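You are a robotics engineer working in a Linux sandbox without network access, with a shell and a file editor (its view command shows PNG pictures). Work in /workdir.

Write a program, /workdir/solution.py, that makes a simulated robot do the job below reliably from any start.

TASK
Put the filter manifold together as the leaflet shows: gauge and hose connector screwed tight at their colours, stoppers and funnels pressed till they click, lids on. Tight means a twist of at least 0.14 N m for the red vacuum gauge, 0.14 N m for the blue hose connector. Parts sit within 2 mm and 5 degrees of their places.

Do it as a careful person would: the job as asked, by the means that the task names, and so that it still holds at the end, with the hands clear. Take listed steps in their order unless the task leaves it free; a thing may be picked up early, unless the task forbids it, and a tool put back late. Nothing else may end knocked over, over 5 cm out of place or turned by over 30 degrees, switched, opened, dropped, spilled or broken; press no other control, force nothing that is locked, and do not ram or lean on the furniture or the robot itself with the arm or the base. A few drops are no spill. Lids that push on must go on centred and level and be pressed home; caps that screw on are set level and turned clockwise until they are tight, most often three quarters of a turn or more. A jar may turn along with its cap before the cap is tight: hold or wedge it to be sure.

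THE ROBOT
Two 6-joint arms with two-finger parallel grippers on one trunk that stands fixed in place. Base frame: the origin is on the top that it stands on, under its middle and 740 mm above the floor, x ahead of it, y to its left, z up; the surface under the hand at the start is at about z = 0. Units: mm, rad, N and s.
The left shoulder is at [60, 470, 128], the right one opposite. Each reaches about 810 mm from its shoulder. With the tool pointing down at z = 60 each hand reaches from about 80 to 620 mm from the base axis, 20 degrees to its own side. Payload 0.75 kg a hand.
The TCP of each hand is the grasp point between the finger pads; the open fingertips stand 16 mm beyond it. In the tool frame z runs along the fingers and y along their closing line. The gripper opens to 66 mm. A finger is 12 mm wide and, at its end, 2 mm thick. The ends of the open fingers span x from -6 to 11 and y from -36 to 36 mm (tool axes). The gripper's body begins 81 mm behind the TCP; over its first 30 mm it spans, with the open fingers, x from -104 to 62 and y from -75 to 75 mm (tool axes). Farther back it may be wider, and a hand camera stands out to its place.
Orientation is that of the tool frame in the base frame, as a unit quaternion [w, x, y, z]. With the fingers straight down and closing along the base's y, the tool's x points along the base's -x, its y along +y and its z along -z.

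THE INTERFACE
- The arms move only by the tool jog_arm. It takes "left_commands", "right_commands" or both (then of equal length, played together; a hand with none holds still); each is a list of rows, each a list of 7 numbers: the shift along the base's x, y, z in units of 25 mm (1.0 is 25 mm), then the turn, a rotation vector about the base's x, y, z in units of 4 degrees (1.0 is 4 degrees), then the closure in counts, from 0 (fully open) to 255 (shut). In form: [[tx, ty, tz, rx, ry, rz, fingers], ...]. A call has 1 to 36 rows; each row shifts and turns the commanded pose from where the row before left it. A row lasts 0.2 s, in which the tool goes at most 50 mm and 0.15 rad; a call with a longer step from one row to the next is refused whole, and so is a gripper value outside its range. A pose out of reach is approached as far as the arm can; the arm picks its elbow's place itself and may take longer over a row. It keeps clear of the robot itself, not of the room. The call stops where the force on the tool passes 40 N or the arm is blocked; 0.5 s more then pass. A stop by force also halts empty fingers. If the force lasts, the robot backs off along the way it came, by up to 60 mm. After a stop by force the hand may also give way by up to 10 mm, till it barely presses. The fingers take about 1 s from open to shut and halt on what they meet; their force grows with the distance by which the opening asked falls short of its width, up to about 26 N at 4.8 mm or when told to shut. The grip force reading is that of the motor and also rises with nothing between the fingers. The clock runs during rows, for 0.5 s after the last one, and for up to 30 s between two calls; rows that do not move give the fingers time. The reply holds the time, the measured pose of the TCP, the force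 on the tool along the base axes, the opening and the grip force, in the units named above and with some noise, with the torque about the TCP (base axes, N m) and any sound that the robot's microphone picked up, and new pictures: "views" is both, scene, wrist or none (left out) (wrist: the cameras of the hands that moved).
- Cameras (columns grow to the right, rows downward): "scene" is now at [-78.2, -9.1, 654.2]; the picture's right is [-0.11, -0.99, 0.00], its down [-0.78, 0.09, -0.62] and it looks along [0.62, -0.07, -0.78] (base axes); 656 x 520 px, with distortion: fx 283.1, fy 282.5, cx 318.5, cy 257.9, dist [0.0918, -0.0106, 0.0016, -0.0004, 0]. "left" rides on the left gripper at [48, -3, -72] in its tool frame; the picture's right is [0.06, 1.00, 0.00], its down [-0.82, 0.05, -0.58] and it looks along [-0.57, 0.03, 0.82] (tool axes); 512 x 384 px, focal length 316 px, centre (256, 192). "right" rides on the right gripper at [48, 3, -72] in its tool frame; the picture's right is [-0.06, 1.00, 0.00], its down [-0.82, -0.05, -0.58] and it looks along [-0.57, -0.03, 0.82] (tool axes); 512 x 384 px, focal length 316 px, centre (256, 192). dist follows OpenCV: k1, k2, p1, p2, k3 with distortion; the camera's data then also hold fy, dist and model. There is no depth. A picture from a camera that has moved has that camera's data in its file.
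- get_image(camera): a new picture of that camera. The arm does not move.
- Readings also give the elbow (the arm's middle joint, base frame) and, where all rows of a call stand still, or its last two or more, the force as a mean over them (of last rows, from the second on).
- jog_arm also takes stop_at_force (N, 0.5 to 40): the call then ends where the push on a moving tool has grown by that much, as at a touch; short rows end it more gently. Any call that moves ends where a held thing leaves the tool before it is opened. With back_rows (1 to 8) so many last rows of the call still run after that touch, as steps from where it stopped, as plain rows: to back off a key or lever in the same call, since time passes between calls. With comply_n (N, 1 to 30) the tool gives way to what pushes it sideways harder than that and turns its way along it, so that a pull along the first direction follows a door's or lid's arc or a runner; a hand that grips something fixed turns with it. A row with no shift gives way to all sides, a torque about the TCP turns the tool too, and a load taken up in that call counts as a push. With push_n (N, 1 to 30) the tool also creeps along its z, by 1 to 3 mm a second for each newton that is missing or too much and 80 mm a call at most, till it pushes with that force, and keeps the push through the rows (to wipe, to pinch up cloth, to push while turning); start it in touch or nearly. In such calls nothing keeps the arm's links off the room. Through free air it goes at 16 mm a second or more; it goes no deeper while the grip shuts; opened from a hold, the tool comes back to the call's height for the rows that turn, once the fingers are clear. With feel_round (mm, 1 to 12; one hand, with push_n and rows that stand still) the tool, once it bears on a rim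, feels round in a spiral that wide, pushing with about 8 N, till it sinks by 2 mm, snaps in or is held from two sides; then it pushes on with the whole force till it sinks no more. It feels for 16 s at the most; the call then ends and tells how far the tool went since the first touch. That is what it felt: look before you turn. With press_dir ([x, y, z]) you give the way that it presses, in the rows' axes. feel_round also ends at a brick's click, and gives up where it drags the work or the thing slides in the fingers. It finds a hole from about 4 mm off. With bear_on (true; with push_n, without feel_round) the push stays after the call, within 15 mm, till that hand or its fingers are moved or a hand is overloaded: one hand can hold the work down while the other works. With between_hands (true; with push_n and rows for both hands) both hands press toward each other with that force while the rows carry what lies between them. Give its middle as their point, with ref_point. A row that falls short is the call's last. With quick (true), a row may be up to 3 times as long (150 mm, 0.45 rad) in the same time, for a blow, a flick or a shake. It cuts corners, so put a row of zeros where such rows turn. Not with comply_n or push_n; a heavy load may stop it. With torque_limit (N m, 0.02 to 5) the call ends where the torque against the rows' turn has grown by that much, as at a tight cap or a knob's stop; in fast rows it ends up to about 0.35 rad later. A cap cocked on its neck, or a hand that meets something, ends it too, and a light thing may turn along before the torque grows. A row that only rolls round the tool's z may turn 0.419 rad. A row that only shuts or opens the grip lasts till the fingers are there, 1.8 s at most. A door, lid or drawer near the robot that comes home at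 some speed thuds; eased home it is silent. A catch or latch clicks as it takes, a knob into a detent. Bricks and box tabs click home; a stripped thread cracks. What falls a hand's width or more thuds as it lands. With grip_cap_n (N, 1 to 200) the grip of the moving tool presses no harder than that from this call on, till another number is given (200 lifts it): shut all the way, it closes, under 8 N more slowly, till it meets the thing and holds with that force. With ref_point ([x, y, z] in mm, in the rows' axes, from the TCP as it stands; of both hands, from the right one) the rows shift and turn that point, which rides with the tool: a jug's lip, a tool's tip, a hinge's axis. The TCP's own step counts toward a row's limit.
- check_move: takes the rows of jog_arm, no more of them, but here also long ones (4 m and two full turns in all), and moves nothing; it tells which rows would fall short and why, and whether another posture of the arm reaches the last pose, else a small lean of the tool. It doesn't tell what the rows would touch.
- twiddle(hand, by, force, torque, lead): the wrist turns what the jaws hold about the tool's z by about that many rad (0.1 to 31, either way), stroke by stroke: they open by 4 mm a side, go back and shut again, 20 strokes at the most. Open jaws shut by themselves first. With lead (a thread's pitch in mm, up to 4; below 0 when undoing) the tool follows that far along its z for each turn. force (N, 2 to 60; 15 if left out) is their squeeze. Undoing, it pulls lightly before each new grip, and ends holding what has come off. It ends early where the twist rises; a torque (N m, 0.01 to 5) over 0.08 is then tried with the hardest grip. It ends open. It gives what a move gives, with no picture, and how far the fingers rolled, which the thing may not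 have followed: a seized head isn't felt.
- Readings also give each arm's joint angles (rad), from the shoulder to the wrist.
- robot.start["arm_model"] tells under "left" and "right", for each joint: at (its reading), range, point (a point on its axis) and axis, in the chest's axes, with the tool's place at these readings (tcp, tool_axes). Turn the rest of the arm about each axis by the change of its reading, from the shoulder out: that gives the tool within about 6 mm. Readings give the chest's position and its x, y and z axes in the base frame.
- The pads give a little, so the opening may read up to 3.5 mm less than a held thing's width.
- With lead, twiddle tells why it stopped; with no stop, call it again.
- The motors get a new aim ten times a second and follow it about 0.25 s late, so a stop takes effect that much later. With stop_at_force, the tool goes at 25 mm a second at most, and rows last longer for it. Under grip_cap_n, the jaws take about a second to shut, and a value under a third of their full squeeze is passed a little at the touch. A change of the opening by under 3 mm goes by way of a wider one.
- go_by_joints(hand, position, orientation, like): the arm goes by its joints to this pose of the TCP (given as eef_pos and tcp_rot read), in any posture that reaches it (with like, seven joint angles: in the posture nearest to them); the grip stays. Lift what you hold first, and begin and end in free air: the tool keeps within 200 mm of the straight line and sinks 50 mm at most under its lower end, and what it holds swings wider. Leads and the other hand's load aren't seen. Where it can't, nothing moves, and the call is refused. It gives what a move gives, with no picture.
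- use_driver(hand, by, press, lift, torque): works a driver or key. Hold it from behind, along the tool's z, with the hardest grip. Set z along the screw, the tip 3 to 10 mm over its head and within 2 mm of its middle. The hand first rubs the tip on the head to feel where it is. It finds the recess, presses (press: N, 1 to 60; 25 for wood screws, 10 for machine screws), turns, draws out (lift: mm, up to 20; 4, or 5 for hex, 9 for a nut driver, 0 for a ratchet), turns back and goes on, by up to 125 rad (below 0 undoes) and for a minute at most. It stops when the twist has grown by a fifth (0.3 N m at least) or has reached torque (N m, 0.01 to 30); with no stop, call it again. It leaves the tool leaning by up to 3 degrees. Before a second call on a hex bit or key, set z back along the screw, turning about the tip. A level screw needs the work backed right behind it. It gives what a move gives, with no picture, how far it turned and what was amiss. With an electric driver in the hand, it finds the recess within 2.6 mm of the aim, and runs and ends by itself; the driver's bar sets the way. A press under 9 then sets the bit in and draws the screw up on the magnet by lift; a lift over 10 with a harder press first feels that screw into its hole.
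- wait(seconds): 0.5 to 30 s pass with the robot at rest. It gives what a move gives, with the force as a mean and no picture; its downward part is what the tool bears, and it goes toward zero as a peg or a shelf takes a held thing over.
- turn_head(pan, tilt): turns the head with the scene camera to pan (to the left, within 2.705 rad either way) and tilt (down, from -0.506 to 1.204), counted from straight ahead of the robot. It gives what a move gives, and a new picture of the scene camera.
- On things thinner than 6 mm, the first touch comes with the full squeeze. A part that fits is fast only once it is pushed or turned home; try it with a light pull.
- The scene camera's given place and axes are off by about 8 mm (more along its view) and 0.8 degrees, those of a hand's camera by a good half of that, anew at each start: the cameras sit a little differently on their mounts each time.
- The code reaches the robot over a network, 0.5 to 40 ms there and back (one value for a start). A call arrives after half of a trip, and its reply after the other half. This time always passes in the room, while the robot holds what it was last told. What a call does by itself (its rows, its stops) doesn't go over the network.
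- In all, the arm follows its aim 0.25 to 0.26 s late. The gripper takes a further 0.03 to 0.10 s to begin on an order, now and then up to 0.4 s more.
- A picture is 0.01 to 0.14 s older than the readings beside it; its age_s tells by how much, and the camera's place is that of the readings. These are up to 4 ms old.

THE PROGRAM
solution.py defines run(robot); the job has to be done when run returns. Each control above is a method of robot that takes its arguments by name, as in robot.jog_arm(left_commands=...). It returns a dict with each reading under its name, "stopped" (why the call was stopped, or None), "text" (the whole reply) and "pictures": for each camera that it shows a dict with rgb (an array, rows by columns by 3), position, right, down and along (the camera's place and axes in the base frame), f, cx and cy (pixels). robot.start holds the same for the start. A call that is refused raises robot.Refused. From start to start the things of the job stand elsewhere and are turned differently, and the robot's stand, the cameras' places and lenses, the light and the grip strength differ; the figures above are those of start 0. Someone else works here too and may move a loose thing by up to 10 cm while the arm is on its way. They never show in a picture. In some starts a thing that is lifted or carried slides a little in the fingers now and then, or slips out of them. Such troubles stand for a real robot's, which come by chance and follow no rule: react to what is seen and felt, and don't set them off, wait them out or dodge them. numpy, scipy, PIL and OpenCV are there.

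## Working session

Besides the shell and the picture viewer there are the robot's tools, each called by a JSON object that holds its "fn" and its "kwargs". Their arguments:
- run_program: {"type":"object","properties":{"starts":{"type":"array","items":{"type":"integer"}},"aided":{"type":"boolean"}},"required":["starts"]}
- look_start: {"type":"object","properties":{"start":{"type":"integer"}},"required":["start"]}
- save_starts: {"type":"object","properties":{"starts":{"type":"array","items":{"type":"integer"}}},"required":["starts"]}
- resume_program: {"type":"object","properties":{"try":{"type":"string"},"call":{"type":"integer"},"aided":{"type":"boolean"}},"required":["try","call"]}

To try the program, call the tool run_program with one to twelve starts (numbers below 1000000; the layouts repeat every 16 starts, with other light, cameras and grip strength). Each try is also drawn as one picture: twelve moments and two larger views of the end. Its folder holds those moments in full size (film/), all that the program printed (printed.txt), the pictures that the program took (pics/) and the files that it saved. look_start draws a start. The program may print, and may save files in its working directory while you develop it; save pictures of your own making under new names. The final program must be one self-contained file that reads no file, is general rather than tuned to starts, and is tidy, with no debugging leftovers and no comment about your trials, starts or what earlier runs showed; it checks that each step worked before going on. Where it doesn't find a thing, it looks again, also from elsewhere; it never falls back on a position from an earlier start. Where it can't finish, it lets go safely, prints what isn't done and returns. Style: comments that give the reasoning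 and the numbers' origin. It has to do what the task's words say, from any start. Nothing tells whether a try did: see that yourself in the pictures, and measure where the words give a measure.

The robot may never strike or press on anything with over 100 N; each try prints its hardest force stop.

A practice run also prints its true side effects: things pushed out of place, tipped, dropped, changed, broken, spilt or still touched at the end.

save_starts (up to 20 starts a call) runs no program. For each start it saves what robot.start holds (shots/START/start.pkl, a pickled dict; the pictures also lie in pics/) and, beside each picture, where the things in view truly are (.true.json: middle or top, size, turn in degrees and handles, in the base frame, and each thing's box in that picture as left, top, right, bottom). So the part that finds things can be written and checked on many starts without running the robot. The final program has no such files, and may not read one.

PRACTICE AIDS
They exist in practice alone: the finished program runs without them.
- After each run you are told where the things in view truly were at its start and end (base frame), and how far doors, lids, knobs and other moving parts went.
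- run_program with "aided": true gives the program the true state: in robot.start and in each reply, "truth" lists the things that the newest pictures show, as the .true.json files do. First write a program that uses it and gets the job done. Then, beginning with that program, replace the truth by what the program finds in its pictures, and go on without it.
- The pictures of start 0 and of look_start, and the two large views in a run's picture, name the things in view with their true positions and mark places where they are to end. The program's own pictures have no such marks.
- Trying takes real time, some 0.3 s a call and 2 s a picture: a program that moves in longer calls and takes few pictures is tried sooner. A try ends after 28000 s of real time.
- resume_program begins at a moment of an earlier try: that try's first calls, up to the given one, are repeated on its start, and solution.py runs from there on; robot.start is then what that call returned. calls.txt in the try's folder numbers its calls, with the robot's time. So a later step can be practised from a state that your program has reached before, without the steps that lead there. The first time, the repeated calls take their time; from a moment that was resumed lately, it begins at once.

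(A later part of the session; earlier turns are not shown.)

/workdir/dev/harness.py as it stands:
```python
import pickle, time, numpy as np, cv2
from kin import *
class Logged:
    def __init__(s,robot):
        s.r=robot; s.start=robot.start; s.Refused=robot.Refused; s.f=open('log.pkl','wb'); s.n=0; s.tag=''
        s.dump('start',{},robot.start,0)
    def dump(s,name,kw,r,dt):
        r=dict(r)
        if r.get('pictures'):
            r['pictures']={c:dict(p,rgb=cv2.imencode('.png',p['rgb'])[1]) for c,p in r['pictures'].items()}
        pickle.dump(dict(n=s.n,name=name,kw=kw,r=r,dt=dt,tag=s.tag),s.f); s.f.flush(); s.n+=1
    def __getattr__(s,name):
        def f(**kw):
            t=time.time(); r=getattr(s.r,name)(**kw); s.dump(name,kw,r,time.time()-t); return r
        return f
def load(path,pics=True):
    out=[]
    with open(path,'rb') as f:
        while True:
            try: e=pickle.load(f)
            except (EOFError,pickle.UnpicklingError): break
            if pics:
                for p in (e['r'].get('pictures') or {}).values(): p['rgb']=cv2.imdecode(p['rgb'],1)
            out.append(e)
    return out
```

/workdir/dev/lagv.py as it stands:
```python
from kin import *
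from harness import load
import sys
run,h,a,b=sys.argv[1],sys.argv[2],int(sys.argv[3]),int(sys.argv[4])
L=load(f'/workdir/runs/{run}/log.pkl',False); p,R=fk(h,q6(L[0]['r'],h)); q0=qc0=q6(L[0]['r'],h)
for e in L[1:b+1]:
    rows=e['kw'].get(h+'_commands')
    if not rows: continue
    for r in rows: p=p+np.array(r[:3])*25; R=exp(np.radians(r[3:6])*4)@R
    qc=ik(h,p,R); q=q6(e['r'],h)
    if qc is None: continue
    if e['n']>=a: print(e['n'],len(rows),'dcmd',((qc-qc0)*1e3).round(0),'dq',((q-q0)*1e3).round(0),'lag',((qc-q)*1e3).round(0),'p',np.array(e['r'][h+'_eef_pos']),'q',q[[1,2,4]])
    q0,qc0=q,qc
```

```bash
cd /workdir; grep -v -E "travel|manifold q|cost" runs/009_start15/notes.txt | cut -c1-150 | sed 's/np.float64//g'
```

```text
1 anchor [] [  0. -16.  -1.   0.  -2.   0.] 0.8
3 anchor [] [  0. -16.  -2.   0.  -2.   0.] 6.5
11 calibrated right 2 7 [  3.1  -6.2  13.    8.2 -37.5   2.7]
19 calibrated left 2 7 [ 21.2   4.9   2.8 -67.6 -14.9  61.7]
20 part stopper q 0.87 n 85 [ 1.6  1.8 -0.7  0.3 -0.5 -1.3] at [247.6 193.8   5.8]
20 [((0.3), 0), ((0.3), 10), ((1.1), 20), ((2.5), 30), ((4.7), 40)]
21 part stopper q 0.86 n 120 [-0.7  0.3  0.8  0.   0.3 -2.5] at [246.9 194.1   6.7]
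22 part stopper q 0.83 n 148 [-0.3 -0.   0.5 -0.5  0.2  0. ] at [246.5 194.1   7.1]
23 settle 0 [-0.2 -0.4 -0.2 -0.1  0.2  0.2]
26 settle 2 [-0.2 -0.9  1.7 -0.2 -0.2 -0.4]
28 gripped 34.0
29 load q 0.68 n 134 mid [3.2 0.  8.6] [-1.4  0.  -1.8] axis [-10.5   0.8 -56.3] w 34.0
30 load q 0.65 n 135 mid [3.1 0.  8.7] [-0.1 -0.   0.1] axis [-11.3   0.5 -56.2] w 34.0
31 load q 0.67 n 135 mid [ 3.1 -0.   8.6] [ 0.  -0.  -0.1] axis [-11.3   0.  -56.2] w 34.0
32 settle 0 [-0.4  0.4  1.3 -0.7 -0.5 -0.8]
35 settle 2 [-0.6  0.5  0.2 -0.6 -0.2 -0.3]
35 over [ 0.6 -0.5 16.8  0.6  0.2  0.3] F [ 1.  -2.5  4.1] w 34.0 []
36 step0 [ 0.4  0.1 13.8  0.6  0.3  0.5] F [ 1.4 -3.9  2.9] w 34.0 []
37 step1 [-0.6  0.1  9.9  0.6  0.3  0.3] F [ 2.  -2.9  1.8] w 34.0 []
38 step2 [-0.7  0.   8.4  0.5  0.3  0.1] F [ 2.1 -2.8  3.8] w 34.0 []
39 step3 [-0.8  0.1  5.7  0.4  0.2  0.4] F [ 1.  -1.9  3.7] w 34.0 []
40 step4 [-0.8  0.2  3.8  0.3  0.2  0.1] F [ 1.7 -3.1  3. ] w 34.0 []
41 step5 [-0.6 -0.1  2.2  0.3  0.2  0.1] F [ 0.9 -1.2  5.7] w 34.0 []
42 step6 [-0.7  0.1  1.1  0.2  0.3  0.1] F [ 2.4 -1.3 11.1] w 34.0 []
43 step7 [-0.5 -0.   1.2 -0.4 -0.5 -0.1] F [ 1.9 -1.7 14.6] w 33.9 []
44 step8 [-0.6 -0.1  1.1 -0.4 -0.3 -0.1] F [-1.   1.3 14.6] w 34.0 []
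45 F4 [-0.5 -0.2  1.1 -0.6 -0.2 -0. ] F [-1.1  1.  15.2] w 33.9 []
46 F8 [-0.5 -0.2  1.1 -0.7 -0.3 -0.2] F [-0.7 -1.7 18.7] w 33.9 []
47 F12 [-0.5 -0.1  1.  -0.7 -0.3 -0.4] F [ 1.6 -5.6 25.3] w 33.9 []
48 load q 0.67 n 137 mid [ 3.3 -0.   8.4] [ 0.2 -0.  -0.2] axis [-13.   -0.5 -55.8] w 33.9
48 seen [-0.9  0.7  1.2  0.9  0.3 -0.4] F [ 2.1 -6.5 25.8] w 33.9 []
49 eased [-0.7  0.4  1.4  0.9  0.5 -0.3] F [-2.2  3.5  9.2] w 33.9 []
51 released []
52 part stopper q 0.79 n 133 [-0.7  0.4  1.7  0.3  0.2 -0.1] at [290.  -21.7  63.7]
52 rel [-0.4 -0.7 63.4] [ 0.3  0.2 57.3] [('stopper', array([289. , -24. ,  62.5]), 0)]
53 part base q 0.78 n 145 [ 0.2  1.5  0.2 -0.2  0.5 -0.7] at [414.2 403.5   6. ]
53 [((0.7), 0), ((0.3), 10), ((1.0), 20), ((2.5), 30), ((4.5), 40)]
54 part base q 0.81 n 202 [-0.2 -0.5  0.4  0.1 -0.2  0. ] at [414.  403.    6.4]
55 part base q 0.77 n 243 [ 0.   0.1  0.2 -0.  -0.1  0.2] at [414.  403.1   6.6]
56 settle 0 [ 0.8  0.6  0.2  0.1 -0.   0.1]
59 settle 2 [ 1.1  0.1  3.   0.1 -0.3  0.1]
61 gripped 50.0
62 load q 0.70 n 203 mid [ 3.6 -0.1  6.6] [-1.  -0.1 -2.8] axis [ -9.8  -0.2 -56.4] w 50.0
63 load q 0.72 n 204 mid [ 3.6 -0.1  6.6] [-0.  0.  0.] axis [ -9.8  -0.2 -56.5] w 50.0
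64 load q 0.72 n 207 mid [ 3.6 -0.1  6.6] [-0.  -0.  -0.1] axis [ -9.7  -0.2 -56.5] w 50.0
66 settle 1 [ 0.  -1.4  1.6 -1.7 -0.6 -0.6]
69 settle 2 [ 0.  -0.6  0.  -1.9 -0.8 -1. ]
69 over [-0.   0.6 29.   1.9  0.8  1. ] F [-5.6 11.3 -3.5] w 50.0 []
70 step0 [ 0.1  0.6 28.   2.   0.9  1. ] F [-4.4  9.2 -2.1] w 50.0 []
71 step1 [ 0.1  0.3 26.   2.1  1.   0.9] F [-3.3  8.  -1.6] w 50.0 []
72 step2 [-0.3 -0.8 24.2  2.1  1.   1.4] F [-2.5  6.7 -0.1] w 50.0 []
73 step3 [ 0.1 -0.8 23.5  2.1  0.9  1.4] F [-2.1  5.2  0.5] w 50.0 []
74 step4 [-0.5 -0.9 23.   2.2  1.1  1.5] F [-0.5  1.1  1.8] w 50.0 []
75 step5 [-0.5  1.  18.7  2.8  1.4  0.9] F [-3.5  5.8 -1. ] w 50.0 []
76 step6 [-0.5  1.3  7.8  0.8  0.3  0.1] F [  7.8 -16.6   0.5] w 50.0 []
77 step7 [-0.7  1.   7.7 -0.1 -0.1 -0.1] F [  8.  -15.8   2.6] w 50.0 []
78 step8 [-0.8  1.   7.5 -0.4 -0.1 -0.1] F [  7.1 -15.    1.5] w 50.0 []
79 step9 [-0.3  1.2  4.6 -0.5 -0.3 -0.2] F [  6.  -14.9   2.1] w 50.0 []
80 step10 [-0.4  1.1  3.9 -0.5 -0.4 -0.2] F [  6.3 -13.1   1.8] w 50.0 []
81 step11 [-0.7  1.   0.8 -0.7 -0.3 -0.6] F [  5.5 -12.9   0.9] w 50.0 []
82 step12 [-0.6  0.9  0.5 -1.  -0.4 -0.4] F [  7.  -13.4   4.5] w 50.0 []
83 step13 [-0.2  0.5 -0.2 -1.3 -0.9 -0.5] F [  6.4 -13.8   4.2] w 50.0 ['heard: snap']
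84 step14 [-0.4  0.3 -0.3 -1.5 -0.6 -0.9] F [  6.1 -13.    5.3] w 50.0 []
85 F4 [-0.4  0.2 -0.2 -1.8 -0.7 -0.8] F [ 4.4 -9.9  5.3] w 50.0 []
86 F8 [-0.4  0.2 -0.3 -1.9 -0.7 -0.8] F [  5.7 -12.5   9.3] w 50.0 []
87 F12 [-0.4  0.2 -0.3 -1.9 -0.7 -0.8] F [ 2.6 -6.5  7.9] w 50.0 []
88 load q 0.72 n 203 mid [ 3.6 -0.1  6.5] [ 0.  -0.  -0.1] axis [ -8.9  -0.1 -56.6] w 50.0
88 seen [-0.1 -0.4 -0.2 -2.7 -1.1 -0.9] F [ 2.4 -5.4  7. ] w 50.0 []
89 eased [-0.3  0.8  0.6 -2.4 -1.  -0.9] F [-1.7  2.4 -3. ] w 50.0 ['heard: pop']
91 released []
92 manifold None None
92 part base q 0.78 n 215 [-0.6  1.   1.  -0.1  0.2 -2. ] at [290.4 -21.1  62.7]
92 rel [-1.  -0.6 62.7] [-0.1  0.2 57.3] [('base', array([290. , -23. ,  61.8]), 0), ('stopper', array([290. , -23. ,  62.5]), 0)]
93 part frit q 0.91 n 66 [ 0.6  2.  -1.  -0.3 -0.4  0. ] at [317.6 287.   11.5]
93 [((1.9), 0), ((1.2), 10), ((2.1), 20), ((3.4), 30), ((5.5), 40)]
94 part frit q 0.93 n 93 [-0.5  0.   0.7  0.2  0.4  0. ] at [317.2 287.   12.2]
95 part frit q 0.94 n 114 [-0.3 -0.3  0.4  0.   0.2 -0.4] at [316.9 286.7  12.6]
96 settle 0 [-0.4 -0.4  0.1  0.1  0.2 -0.2]
97 settle 0 [ 0.  -0.1  0.5 -0.1 -0.   0.2]
99 gripped 42.3
100 load q 0.93 n 105 mid [ 4.2  0.  11.5] [-0.4  0.  -0.9] axis [ -9.8  -0.2 -56.4] w 42.3
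101 load q 0.81 n 104 mid [ 4.2  0.  11.7] [-0.  -0.   0.1] axis [ -9.8  -0.2 -56.5] w 42.3
102 load q 0.88 n 104 mid [ 4.2  0.  11.4] [ 0.1  0.  -0.2] axis [-10.   -0.3 -56.4] w 42.3
103 settle 0 [-0.3 -0.3  1.7 -1.  -0.5 -0.5]
106 settle 2 [ 0.  -0.1  0.9 -1.1 -0.4 -0.1]
106 over [-0.   0.1  8.1  1.1  0.4  0.1] F [ 1.9 -3.7  4.6] w 42.3 []
107 step0 [0.5 0.2 6.5 1.  0.4 0.2] F [ 1.6 -2.3  3.2] w 42.3 []
108 step1 [0.9 0.1 3.5 0.9 0.3 0.6] F [ 1.3 -2.5  4.1] w 42.3 []
109 step2 [1.2 0.3 1.8 1.  0.1 0.5] F [ 3.6 -4.8  7.9] w 42.3 ['heard: snap']
110 step3 [ 2.1 -0.1  1.4  0.3  0.1  0.3] F [ 2.7 -6.8 14. ] w 42.3 []
111 step4 [ 2.7 -0.1  1.4  0.1  0.   0.2] F [ 2.5 -5.6 16.4] w 42.3 []
112 load q 0.83 n 105 mid [ 4.2 -0.  11.5] [-0.  -0.   0.1] axis [ -9.8  -0.3 -56.4] w 42.3
112 seen [ 2.8 -0.4  1.2 -0.1 -0.2  0.4] F [ 3.  -5.5 15.7] w 42.3 []
113 eased [ 2.9 -0.4  1.2 -0.  -0.2  0.4] F [-1.3  2.3  7.7] w 42.3 []
115 released []
116 part frit q 0.79 n 99 [ 0.1 -0.4 -0.  -0.1  0.3  0.1] at [290.5 -22.7 107.8]
116 rel [  0.5   0.1 107.7] [-0.1  0.3 57.3] [('base', array([289. , -24. ,  61.8]), 0), ('frit', array([289. , -24. , 107.5]), 0), ('stopper', array(
118 part funnel q 0.83 n 186 [ 1.8  2.2 -0.1  0.1  0.  -1.4] at [ 422.8 -129.8   -0.1]
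118 [((0.4), 0), ((0.2), 10), ((1.0), 20), ((2.4), 30), ((4.4), 40)]
119 part funnel q 0.84 n 236 [-0.6 -0.4  0.2 -0.1  0.1 -1.2] at [ 422.2 -130.2    0.1]
120 part funnel q 0.79 n 274 [ 0.3  0.   0.1  0.  -0.2 -0.2] at [ 422.5 -130.2    0.2]
121 settle 0 [-1.1  0.  -0.6  0.1 -0.   0.1]
124 settle 2 [ 0.4 -0.5  3.1 -0.3  0.2 -0. ]
126 gripped 54.8
127 load q 0.53 n 249 mid [4.  0.1 5.6] [-0.6  0.1 -3.8] axis [-10.1  -0.  -56.4] w 54.8
128 load q 0.75 n 245 mid [ 4.  -0.   5.8] [-0.  -0.1  0.2] axis [-10.2  -0.  -56.4] w 54.8
128 manifold None None
129 load q 0.75 n 245 mid [4.  0.  5.8] [ 0.  0. -0.] axis [-10.2  -0.  -56.4] w 54.8
129 manifold None None
130 settle 0 [ 0.4 -0.5  1.4  0.4 -0.1 -0. ]
133 settle 2 [-1.   0.3  2.3  0.5 -0.  -0.4]
133 over [ 1.  -0.3 13.7 -0.5  0.   0.4] F [-1.1 -4.6 -0.5] w 54.8 []
134 step0 [ 0.1  0.9 13.1 -0.4  0.3  0. ] F [ 0.3 -1.2  1.2] w 54.8 []
135 step1 [ 0.3  1.  11.7 -0.4  0.   0.2] F [0.6 1.2 3.3] w 54.8 []
136 step2 [ 0.1 -0.6  8.7 -0.6  0.4  0.3] F [-0.4  0.   2.1] w 54.7 ['heard: snap']
137 step3 [ 0.1 -0.4  6.6 -0.6  0.4  0.3] F [1.  2.2 3.8] w 54.7 []
138 step4 [ 0.3  1.2  3.8 -0.3  0.2 -0.2] F [-0.6 -2.9  3.4] w 54.7 ['heard: snap']
139 step5 [ 0.5  1.7  3.7 -0.2  0.  -0. ] F [ 3.   5.6 12.4] w 54.7 []
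140 step6 [0.6 2.4 4.1 0.2 0.2 0.1] F [ 2.1  5.2 13.8] w 54.7 []
141 F4 [0.7 2.6 4.  0.5 0.  0.1] F [ 2.7  6.3 17.3] w 54.7 []
142 F8 [0.6 2.4 4.  0.5 0.  0.1] F [ 1.3  3.2 18.6] w 54.7 []
143 F12 [0.4 1.3 3.7 0.5 0.  0.1] F [ 1.4  4.6 23.9] w 54.7 []
144 F16 [ 0.3  0.8  3.6  0.4 -0.   0.1] F [ 0.6  3.4 27.3] w 54.7 []
145 load q 0.77 n 243 mid [3.9 0.1 5.6] [-0.1  0.  -0.2] axis [-11.1   0.4 -56.2] w 54.7
145 seen [ 0.3 -0.4  3.8 -0.7 -0.1  0.1] F [ 0.5  3.2 27.3] w 54.7 []
146 eased [ 0.1 -0.5  3.9 -0.7  0.   0.1] F [-3.8 -6.   0.9] w 54.7 []
148 released []
149 manifold None None
149 part funnel q 0.80 n 224 [ 0.4 -0.3  3.5  0.   0.1  0.4] at [291.4 -22.3 103.5]
149 rel [  0.3   0.3 103.5] [ 0.   0.1 57.3] [('base', array([290. , -23. ,  59.8]), 0), ('frit', array([290. , -24. , 106.5]), 0), ('funnel', array([
150 part lid q 0.87 n 104 [ 2.   1.3 -0.9  0.4 -0.6 -0. ] at [ 319.  -255.7    5.6]
150 [((1.5), 0), ((0.9), 10), ((2.1), 20), ((3.7), 30), ((5.7), 40)]
151 part lid q 0.84 n 140 [-0.8 -0.2  0.7 -0.1  0.5 -0.1] at [ 318.2 -255.9    6.3]
152 part lid q 0.82 n 152 [ 0.2  0.1  0.6  0.2 -0.2  0. ] at [ 318.4 -255.8    6.9]
153 settle 0 [ 0.1 -1.  -0.7 -0.2  0.2 -0.2]
154 settle 0 [ 0.4 -0.4 -0.5 -0.   0.2  0. ]
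156 gripped 14.2
157 load q 0.77 n 114 mid [ 4.5 -0.1  9.9] [-0.1 -0.1 -0.5] axis [-10.3  -0.2 -56.4] w 14.2
158 load q 0.72 n 112 mid [ 4.5 -0.   9.7] [ 0.   0.1 -0.1] axis [-10.4   0.1 -56.3] w 14.2
159 load q 0.70 n 114 mid [ 4.5 -0.2  9.7] [ 0.  -0.1 -0. ] axis [-10.3  -0.3 -56.4] w 14.2
160 settle 0 [-0.3 -0.2  1.7  1.1 -0.6 -0.1]
161 settle 0 [ 0.   0.  -0.   1.3 -0.7 -0.1]
161 over [-0.  -0.  10.  -1.3  0.7  0.1] F [-3.8 -6.2 -2.8] w 14.2 []
162 step0 [-0.3 -0.3  9.8 -1.4  0.8  0.2] F [-0.8 -2.3  0.7] w 14.2 []
163 step1 [ 0.6  1.   7.9 -1.1  0.6  0.2] F [1.6 2.3 4.1] w 14.2 []
164 step2 [-0.5 -0.   4.6 -1.4  0.9  0.1] F [1.1 1.7 3.1] w 14.2 []
165 step3 [-0.1  0.8  3.4 -1.3  0.7 -0.3] F [1.9 4.7 6.4] w 14.2 []
166 step4 [-0.1  0.7  3.2 -1.1  0.4  0. ] F [ 1.2  2.8 10.3] w 14.2 []
167 step5 [-0.   0.6  3.3 -0.9  0.5  0.2] F [ 3.   7.4 15.8] w 14.2 []
168 F4 [ 0.1  0.3  3.4 -0.7  0.7  0. ] F [ 0.8  3.7 14.1] w 14.2 []
169 F8 [ 0.2  0.1  3.2 -0.7  0.7  0. ] F [ 2.2  6.1 20.2] w 14.2 []
170 load q 0.72 n 113 mid [ 4.6 -0.   9.7] [0.  0.2 0. ] axis [ -9.2  -0.  -56.6] w 14.2
170 seen [ 0.2  0.3  3.2  0.2 -0.   0. ] F [ 2.7  6.3 20.6] w 14.2 []
171 eased [0.3 0.1 3.3 0.1 0.1 0. ] F [-0.5  0.6  5.7] w 14.2 []
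173 released []
174 manifold None None
174 part lid q 0.68 n 141 [ 0.3  0.5  2.2  0.4 -0.7 -0.2] at [291.3 -21.5 174.2]
174 rel [ -0.5   0.3 174.2] [ 0.4 -0.7 57.3] [('base', array([290. , -23. ,  59.8]), 0), ('lid', array([290. , -23. , 173.5]), 0), ('frit', array([290
174 trail [[ -0.2  -0.8   3.8  -0.1   2.9   0.7]
 [ -2.4 -33.2 -12.2  -4.4  -6.4  -1.9]] [[  1.9  -4.8  -2.4   3.1   5.9   2.2]
 [ -3.4 -35.7 -16.6   2.7   2.5  -3.6]]
```

```bash
cd /workdir; for s in 8 9; do grep -v -E "travel|manifold q|cost" runs/009_start$s/notes.txt | cut -c1-330 | sed 's/np.float64//g'; done
```

```text
1 anchor [] [  0. -16.  -1.   0.   0.   0.] 0.8
3 anchor [] [  0. -16.   1.  -2.  -4.   0.] 7.0
11 calibrated right 2 7 [  3.6  -1.2   9.3 -13.5  -8.8  52.2]
12 part connector q 0.74 n 78 [-1.3 -0.1 -1.   0.3  0.5 -0. ] at [ 279.7 -430.1    5. ]
13 part connector q 0.78 n 66 [ 0.8  0.3 -0.4  0.1 -0.   0.1] at [ 280.5 -429.8    4.6]
13 [((0.0), 0), ((0.3), 10), ((1.2), 20), ((2.8), 30), ((4.8), 40)]
14 part connector q 0.63 n 93 [-1.3 -0.1  1.6 -0.  -0.1  3. ] at [ 279.1 -430.     6.3]
15 part connector q 0.61 n 117 [-0.3 -0.   0.5 -0.2  0.4 -0.2] at [ 278.9 -430.     6.8]
17 settle 1 [ 1.7 -0.2  1.7 -0.1 -0.2  0.3]
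20 settle 2 [ 1.3  0.2  0.2  0.1 -0.5  0.2]
22 gripped 24.5
23 load q 0.61 n 87 mid [ 2.7 -0.  10.4] [-1.9 -0.   0. ] axis [  0.3   0.5 -57.3] w 24.5
24 load q 0.56 n 87 mid [ 2.7  0.  10.3] [ 0.   0.1 -0.1] axis [  0.6   0.4 -57.3] w 24.5
25 load q 0.58 n 87 mid [ 2.6  0.  10.3] [-0.1 -0.   0. ] axis [  0.6   0.5 -57.3] w 24.5
27 settle 1 [ 1.   1.1  4.9  0.7 -0.7  0. ]
30 settle 2 [-0.7  0.9  0.6  0.7 -0.1 -0.2]
30 over [ 0.7 -0.9 13.4 -0.7  0.1  0.2] F [-0.4  0.   1.2] w 24.5 []
31 step0 [ 0.5  0.  13.  -0.2  0.3 -0.1] F [1.9 3.2 3. ] w 24.5 []
32 step1 [-0.1 -0.5 10.1 -0.2  0.3 -0. ] F [3.1 2.7 2.9] w 24.5 []
33 step2 [-0.3  0.3  7.4 -0.2 -0.2  0.5] F [3.5 2.6 3.1] w 24.5 []
34 step3 [-0.7  0.4  4.8  0.2  0.  -0. ] F [1.2 2.9 3.5] w 24.5 []
35 step4 [-0.7  0.4  4.8  0.1 -0.1 -0.1] F [ 1.9  2.1 12.5] w 24.5 []
36 step5 [-0.6  0.3  4.9 -0.1 -0.2 -0. ] F [ 0.6  0.8 12.6] w 24.5 []
37 F2 [-0.6  0.5  4.7  0.1 -0.3  0. ] F [ 0.8 -0.8 16.8] w 24.5 []
38 F4 [-0.6  0.5  4.7  0.1 -0.3  0. ] F [ 0.6 -1.  18.4] w 24.5 []
39 load q 0.62 n 87 mid [ 2.8  0.  10.4] [0.2 0.  0. ] axis [ -0.6  -0.4 -57.3] w 24.5
39 seen [-1.2  0.3  4.7 -0.1  1.2  0.2] F [ 0.4 -1.5 18.3] w 24.5 []
40 eased [-1.2  0.2  4.7 -0.1  1.1  0.4] F [ 0.5 -0.4 12.3] w 24.5 []
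41 twiddle -1.5 [-0.5  0.4  4.6  0.1  1.  12.9] 39.1 ['fingers rolled: -0.209', 'strokes: 2', 'stopped: the twist at the wrist rose to the torque asked for'] 91.5
43 twiddle 3 [  -0.3    5.5  -10.2   -0.7    1.6 -140.9] 66.2 ['fingers rolled: 3.002', 'strokes: 3'] 139.2
45 twiddle 6 [   1.9    6.7   -4.2   -2.1    0.8 -148.3] 66.2 ['fingers rolled: 2.286', 'strokes: 2'] 204.6
47 twiddle 6 [  -1.1    4.9   -2.1   -1.8    1.9 -132. ] 66.2 ['fingers rolled: 6.004', 'strokes: 3'] 259.3
49 twiddle 10 [ -2.4   2.8  -3.5  -1.9   3.  -93.3] 39.0 ['fingers rolled: 8.779', 'strokes: 9', 'stopped: the twist at the wrist rose to the torque asked for'] 335.3
52 released []
53 part connector q 0.61 n 98 [-0.1  0.5  2.2 -0.1 -0.2  0. ] at [ 329.3 -167.1   54. ]
53 rel [137.8  -0.1  54.2] [-0.1 -0.2 57.3] []
53 trail [[  2.5  -4.    4.    2.    3.    3. ]
 [ -4.9 -28.4 -10.   -2.   -5.7  -4. ]] [[  4.3  -3.7   2.6   3.9  -4.    1.1]
 [ -2.1 -22.2 -12.1  -1.5  -7.5  -2.1]]
1 anchor [] [  0. -16.  -6.   0.   3.   0.] 0.8
3 anchor [] [  0. -16.   1.  -2.  -4.   0.] 7.1
11 calibrated right 2 7 [ 11.4   1.1   5.4 -31.8 -11.8  12.9]
12 part gauge q 0.95 n 127 [-18.5  11.    2.    0.1  -0.   -0.5] at [ 281.5 -299.     8. ]
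13 part gauge q 0.93 n 106 [ 0.7  0.3  0.2  0.3 -0.4 -0.1] at [ 282.2 -298.7    8.2]
13 [((0.0), 0), ((0.3), 10), ((1.1), 20), ((2.8), 30), ((4.7), 40)]
14 part gauge q 0.95 n 143 [-0.4 -0.3 -0.4 -0.3  0.3 -2.9] at [ 281.9 -299.     7.8]
15 part gauge q 0.90 n 176 [-0.2 -0.4  0.1 -0.   0.1 -0. ] at [ 281.6 -299.4    8. ]
17 settle 1 [ 2.8  1.7  2.2  0.7 -0.7 -0.2]
20 settle 2 [0.1 1.5 0.8 0.1 0.1 0. ]
22 gripped 40.9
23 load q 0.88 n 142 mid [ 3.6 -0.1  8.3] [-1.  -0.1 -1.1] axis [  0.   -1.4 -57.3] w 40.9
24 load q 0.88 n 142 mid [ 3.6 -0.1  8.3] [ 0.1 -0.  -0.1] axis [ -0.   -1.3 -57.3] w 40.9
25 load q 0.88 n 142 mid [ 3.6 -0.1  8.3] [-0.   0.1  0. ] axis [  0.   -1.5 -57.3] w 40.9
26 settle 0 [-0.1  0.2 -0.   0.3 -0.4 -0. ]
29 settle 2 [ 0.4  0.7  2.1  0.1  0.2 -0.4]
29 over [-0.4 -0.7 11.9 -0.1 -0.2  0.4] F [0.9 1.1 1.1] w 40.9 []
30 step0 [-0.3  1.  10.2  0.6  0.3 -0.4] F [0.7 1.4 2.4] w 40.9 []
31 step1 [ 0.8 -0.3  7.6 -0.1  0.  -0.2] F [-1.1 -1.5  0.5] w 40.9 []
32 step2 [ 0.2 -0.3  5.3  0.   0.   0.1] F [1.1 0.5 6.9] w 40.9 []
33 step3 [ 0.2 -0.3  5.3  0.   0.   0.1] F [-0.1 -1.7 17.7] w 40.9 []
34 step4 [ 0.2 -0.2  5.3  0.2 -0.   0.2] F [-0.7 -2.4 19.6] w 40.9 []
35 F2 [ 0.3 -0.   5.2  0.4 -0.2  0.2] F [-0.4 -4.2 22.4] w 40.9 []
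36 F4 [ 0.4 -0.   5.1  0.3 -0.3  0.2] F [ 0.7 -3.1 21.6] w 40.9 []
37 load q 0.85 n 141 mid [ 3.7 -0.1  8.1] [ 0.1 -0.  -0.2] axis [ -0.5  -1.6 -57.3] w 40.9
37 seen [ 0.2 -0.4  5.3 -0.1  0.   0.2] F [ 0.1 -3.2 21.2] w 40.9 []
38 eased [ 0.2 -0.4  5.4 -0.1  0.   0.2] F [-1.7 -5.8 14. ] w 40.9 []
39 twiddle -1.5 [ 0.2 -0.4  4.5 -0.3  0.3 13.5] 62.7 ['fingers rolled: -0.244', 'strokes: 2', 'stopped: the twist at the wrist rose to the torque asked for'] 89.7
41 twiddle 3 [ -0.9   0.8   2.8   1.7  -0.5 -38.1] 62.1 ['fingers rolled: 3.002', 'strokes: 3'] 107.3
43 twiddle 6 [   1.7    2.7   -1.6    5.    -1.  -140.8] 63.2 ['fingers rolled: 6.004', 'strokes: 5'] 144.2
45 twiddle 6 [   0.3    5.2   -1.5    4.6   -0.4 -124.2] 62.4 ['fingers rolled: 6.004', 'strokes: 3'] 173.6
47 twiddle 10 [-1.  -3.1 -3.5  0.5 -1.  -1.6] 65.7 ['fingers rolled: 3.944', 'strokes: 4', 'stopped: the twist at the wrist rose to the torque asked for'] 215.6
50 released []
51 manifold None None
51 part gauge q 0.92 n 146 [ 0.5 -0.6  1.9  0.1  0.1  1.7] at [ 202.7 -180.6   53.9]
51 rel [-137.9   -0.6   53.9] [ 0.1 -0.1 57.3] [('gauge', array([ 203., -180.,   52.]), 0)]
51 trail [[  2.5  -4.    5.    2.    3.    3. ]
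 [ -4.4 -27.9 -10.   -2.   -5.7  -1.5]] [[  0.4  -3.9   1.1   1.9  -4.7   3.9]
 [ -2.7 -21.2  -5.5   0.3  -3.6   4.9]]
```

```bash
cd /workdir; grep -E "heard|rel \[|seen|over|gripped|load q" runs/009_start2/notes.txt | cut -c1-330 | sed 's/np.float64//g;s/array//g' | awk '!/load q/ || NR%3==0'; grep "rel \[" runs/009_start15/notes.txt | sed 's/array//g'| cut -c40-330; python dev/lagv.py 009_start15 left 63 78 | cut -c1-150;  python dev/show.py tmp/a.png 4 0.75 - 009_start8:39,42,50,53 009_start9:37,40,44,51 009_start15:48:left 009_start15:88:left 009_start15:145:right 009_start15:170:right
```

```text
26 gripped 35.3
28 load q 0.78 n 122 mid [4.  0.  9.1] [ 0. -0.  0.] axis [ -0.5  -0.4 -57.3] w 35.3
32 over [ 0.4  0.  18.6  1.3  0.4 -0.4] F [-2.   7.5  0.2] w 35.3 []
42 F8 [-0.9  0.6 -0.2  2.9  1.2 -0. ] F [1.8 0.5 9.1] w 35.3 ['heard: snap']
44 seen [-0.5  0.2  0.   1.   0.4 -0.2] F [-1.8  8.4 11.5] w 35.0 []
48 rel [ 0.2  0.2 61.8] [-0.2 -0.5 57.3] [('stopper', ([267. , -24. ,  61.5]), 0)]
57 gripped 50.7
59 load q 0.74 n 195 mid [ 3.3 -0.   7.2] [-0. -0.  0.] axis [ -9.6   2.1 -56.5] w 50.7
64 over [-0.  -0.2 29.   2.3  0.8  0.2] F [-2.6  9.1 -2.6] w 50.7 []
84 load q 0.70 n 195 mid [ 3.2 -0.   7.2] [-0.   0.   0.1] axis [ -9.6   2.1 -56.5] w 50.7
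84 seen [-0.4  0.3 -0.2 -2.1 -0.6 -0.1] F [ 2.3 -6.4 10.2] w 50.7 []
85 eased [-0.1  1.5  0.3 -1.7 -0.6 -0.5] F [-1.6  2.9 -2.4] w 50.7 ['heard: pop']
88 rel [-0.3 -1.  61.1] [ 0.4 -0.1 57.3] [('base', ([267. , -23. ,  59.8]), 0), ('stopper', ([267. , -23. ,  61.5]), 0)]
95 gripped 42.6
97 load q 0.79 n 93 mid [ 3.6  0.  11.7] [-0.   0.   0.1] axis [ -9.9  -0.5 -56.4] w 42.6
103 over [ 0.6  0.2  9.2 -0.3 -0.2  0.1] F [  4.  -12.3   0.9] w 42.6 []
111 load q 0.84 n 93 mid [ 3.5  0.1 11.7] [-0.1  0.   0.1] axis [ -9.9  -0.6 -56.4] w 42.6
111 seen [-0.5 -1.   1.9 -1.7 -0.8  0.1] F [  4.9 -10.6   6.2] w 42.6 []
115 rel [  0.2   0.  106.5] [-0.2 -1.  57.3] [('base', ([267. , -23. ,  59.8]), 0), ('frit', ([267. , -23. , 106.5]), 0), ('stopper', ([267. , -24. ,  61.5]), 0)]
123 gripped 55.8
126 load q 0.74 n 248 mid [ 5.3 -0.   7.4] [0. 0. 0.] axis [ -0.   -0.3 -57.3] w 55.8
131 over [ 0.6 -1.4 13.5 -1.5  0.3 -0. ] F [-4.6 -9.8 -4.9] w 55.8 []
138 step6 [ 0.9  0.5  4.2 -1.1  0.4 -0.6] F [ 2.6  8.  15.4] w 55.8 ['heard: snap']
145 load q 0.72 n 252 mid [ 5.3 -0.   6.4] [-0.   0.  -1.1] axis [  0.2  -0.2 -57.3] w 55.5
145 seen [ 0.6  0.5  3.8 -0.   0.3 -0.3] F [ 0.1  1.6 25.9] w 55.5 []
149 rel [ -0.3   0.1 104.2] [ 0.   0.3 57.3] [('base', ([267. , -23. ,  59.8]), 0), ('frit', ([267. , -23. , 106.5]), 0), ('funnel', ([267., -23., 103.]), 0), ('stopper', ([267. , -24. ,  61.5]), 0)]
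157 gripped 14.5
161 load q 0.75 n 107 mid [3.5 0.1 9.9] [-0.1 -0.1 -0.1] axis [  0.    0.5 -57.3] w 14.5
166 over [ 0.9  0.9  7.2 -0.1 -0.1  0.2] F [ 6.4 13.1  3.8] w 14.5 []
174 seen [-2.3 -1.9  2.2  0.3  0.4  0.1] F [-2.7 -6.  -1.7] w 14.5 []
178 rel [  0.6   0.9 172.9] [-1.4  0.2 57.3] [('base', ([267. , -24. ,  59.8]), 0), ('lid', ([266. , -25. , 173.5]), 0), ('frit', ([267. , -23. , 106.5]), 0), ('funnel', ([267., -24., 103.]), 0), ('stopper', ([267. , -24. ,  61.5]), 0)]
] [('stopper', ([289. , -24. ,  62.5]), 0)]
] [('base', ([290. , -23. ,  61.8]), 0), ('stopper', ([290. , -23. ,  62.5]), 0)]
57.3] [('base', ([289. , -24. ,  61.8]), 0), ('frit', ([289. , -24. , 107.5]), 0), ('stopper', ([290. , -24. ,  62.5]), 0)]
57.3] [('base', ([290. , -23. ,  59.8]), 0), ('frit', ([290. , -24. , 106.5]), 0), ('funnel', ([290., -23., 103.]), 0), ('stopper', ([290. , -24. ,  61.5]), 0)]
57.3] [('base', ([290. , -23. ,  59.8]), 0), ('lid', ([290. , -23. , 173.5]), 0), ('frit', ([290. , -24. , 106.5]), 0), ('funnel', ([290., -23., 103.]), 0), ('stopper', ([290. , -24. ,  61.5]), 0)]
63 18 dcmd [  954.   572. -1111.   -17.   566.   110.] dq [  959.   550. -1096.   -21.   546.   119.] lag [  4.  12. -30. -14.  16.   6.] p [289.4 -21
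64 4 dcmd [ 3. 20. -1. -8. 10. 17.] dq [ 3. 18. -2. -9.  9. 16.] lag [  3.  14. -29. -13.  17.   7.] p [289.  -20.4 160. ] q [0.58 0.94 1.48]
65 3 dcmd [ -0.   0.  49.  -0. -47.   0.] dq [  0.   1.  48.   0. -46.   0.] lag [  3.  13. -28. -13.  16.   7.] p [289.1 -20.8 145.4] q [0.59 0.99 1.
66 2 dcmd [  0.  -0. -16.  -0.  10.  -7.] dq [ 0.  0. -9. -4.  9. -2.] lag [  3.  13. -35.  -9.  17.   2.] p [289.4 -20.2 147.8] q [0.59 0.98 1.45]
67 2 dcmd [ -0.   6.  -1.   2. -11.   8.] dq [ 0.  4. -4.  2. -2.  5.] lag [  3.  15. -32.  -9.   9.   5.] p [289.5 -21.6 147.6] q [0.59 0.98 1.44]
68 2 dcmd [-4.  5. -0.  1.  0. -6.] dq [ 0.  5. -1.  2. -1.  0.] lag [ -1.  15. -31.  -9.  10.  -1.] p [289.8 -22.1 144.5] q [0.59 0.98 1.44]
69 2 dcmd [ 0.  0.  0. -4.  9. -0.] dq [ 0.  2.  0. -2.  5.  0.] lag [ -1.  13. -31. -12.  14.  -1.] p [289.7 -21.2 144.4] q [0.6  0.98 1.45]
70 2 dcmd [-0.  4. -0.  3. -4.  0.] dq [0. 2. 0. 0. 0. 0.] lag [ -1.  15. -31.  -9.  10.  -1.] p [289.9 -21.2 143.4] q [0.6  0.98 1.45]
71 2 dcmd [ 5.  4. -0.  0. -3.  9.] dq [ 0.  3. -2.  0.  0.  0.] lag [  5.  16. -29.  -8.   7.   8.] p [289.9 -21.7 141.4] q [0.6  0.97 1.45]
72 2 dcmd [-0.  4. -0.  0. -1.  5.] dq [ 2.  4.  0.  0. -4. 11.] lag [  3.  15. -30.  -8.   9.   2.] p [289.6 -22.8 139.6] q [0.61 0.97 1.44]
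73 2 dcmd [-4.  3. -0. -0. 10. -5.] dq [ 0.  1.  0. -2.  0.  0.] lag [ -1.  18. -30.  -6.  19.  -2.] p [289.9 -22.8 138.9] q [0.61 0.97 1.44]
74 2 dcmd [-2.  3. -0.  3.  2. -2.] dq [-2.  2.  0.  6.  0.  0.] lag [ -1.  19. -30. -10.  22.  -5.] p [289.6 -22.9 138.5] q [0.61 0.97 1.44]
75 2 dcmd [-1.  3. -0. -3.  2. -8.] dq [ -2.   7.   0.   0.   6. -11.] lag [  0.  15. -30. -13.  17.  -1.] p [289.8 -21.7 134.2] q [0.62 0.97 1.45]
76 3 dcmd [   4.  -90.  133.   -2. -120.  -10.] dq [   2.  -44.  115.   -4. -116.  -12.] lag [  3. -31. -12. -11.  13.   1.] p [289.  -19.6 123.2] q [
77 2 dcmd [  0. -14.  34.   1. -35.   0.] dq [  0. -17.  30.   2. -29.   0.] lag [  3. -28.  -8. -12.   7.   1.] p [288.5 -19.1 123.2] q [0.56 1.12 1.
78 2 dcmd [ -3.   0.   8.   1. -10.  -1.] dq [ 0. -2.  7.  0. -7.  0.] lag [ -0. -26.  -7. -11.   5.   1.] p [288.4 -18.9 123. ] q [0.55 1.13 1.3 ]
```

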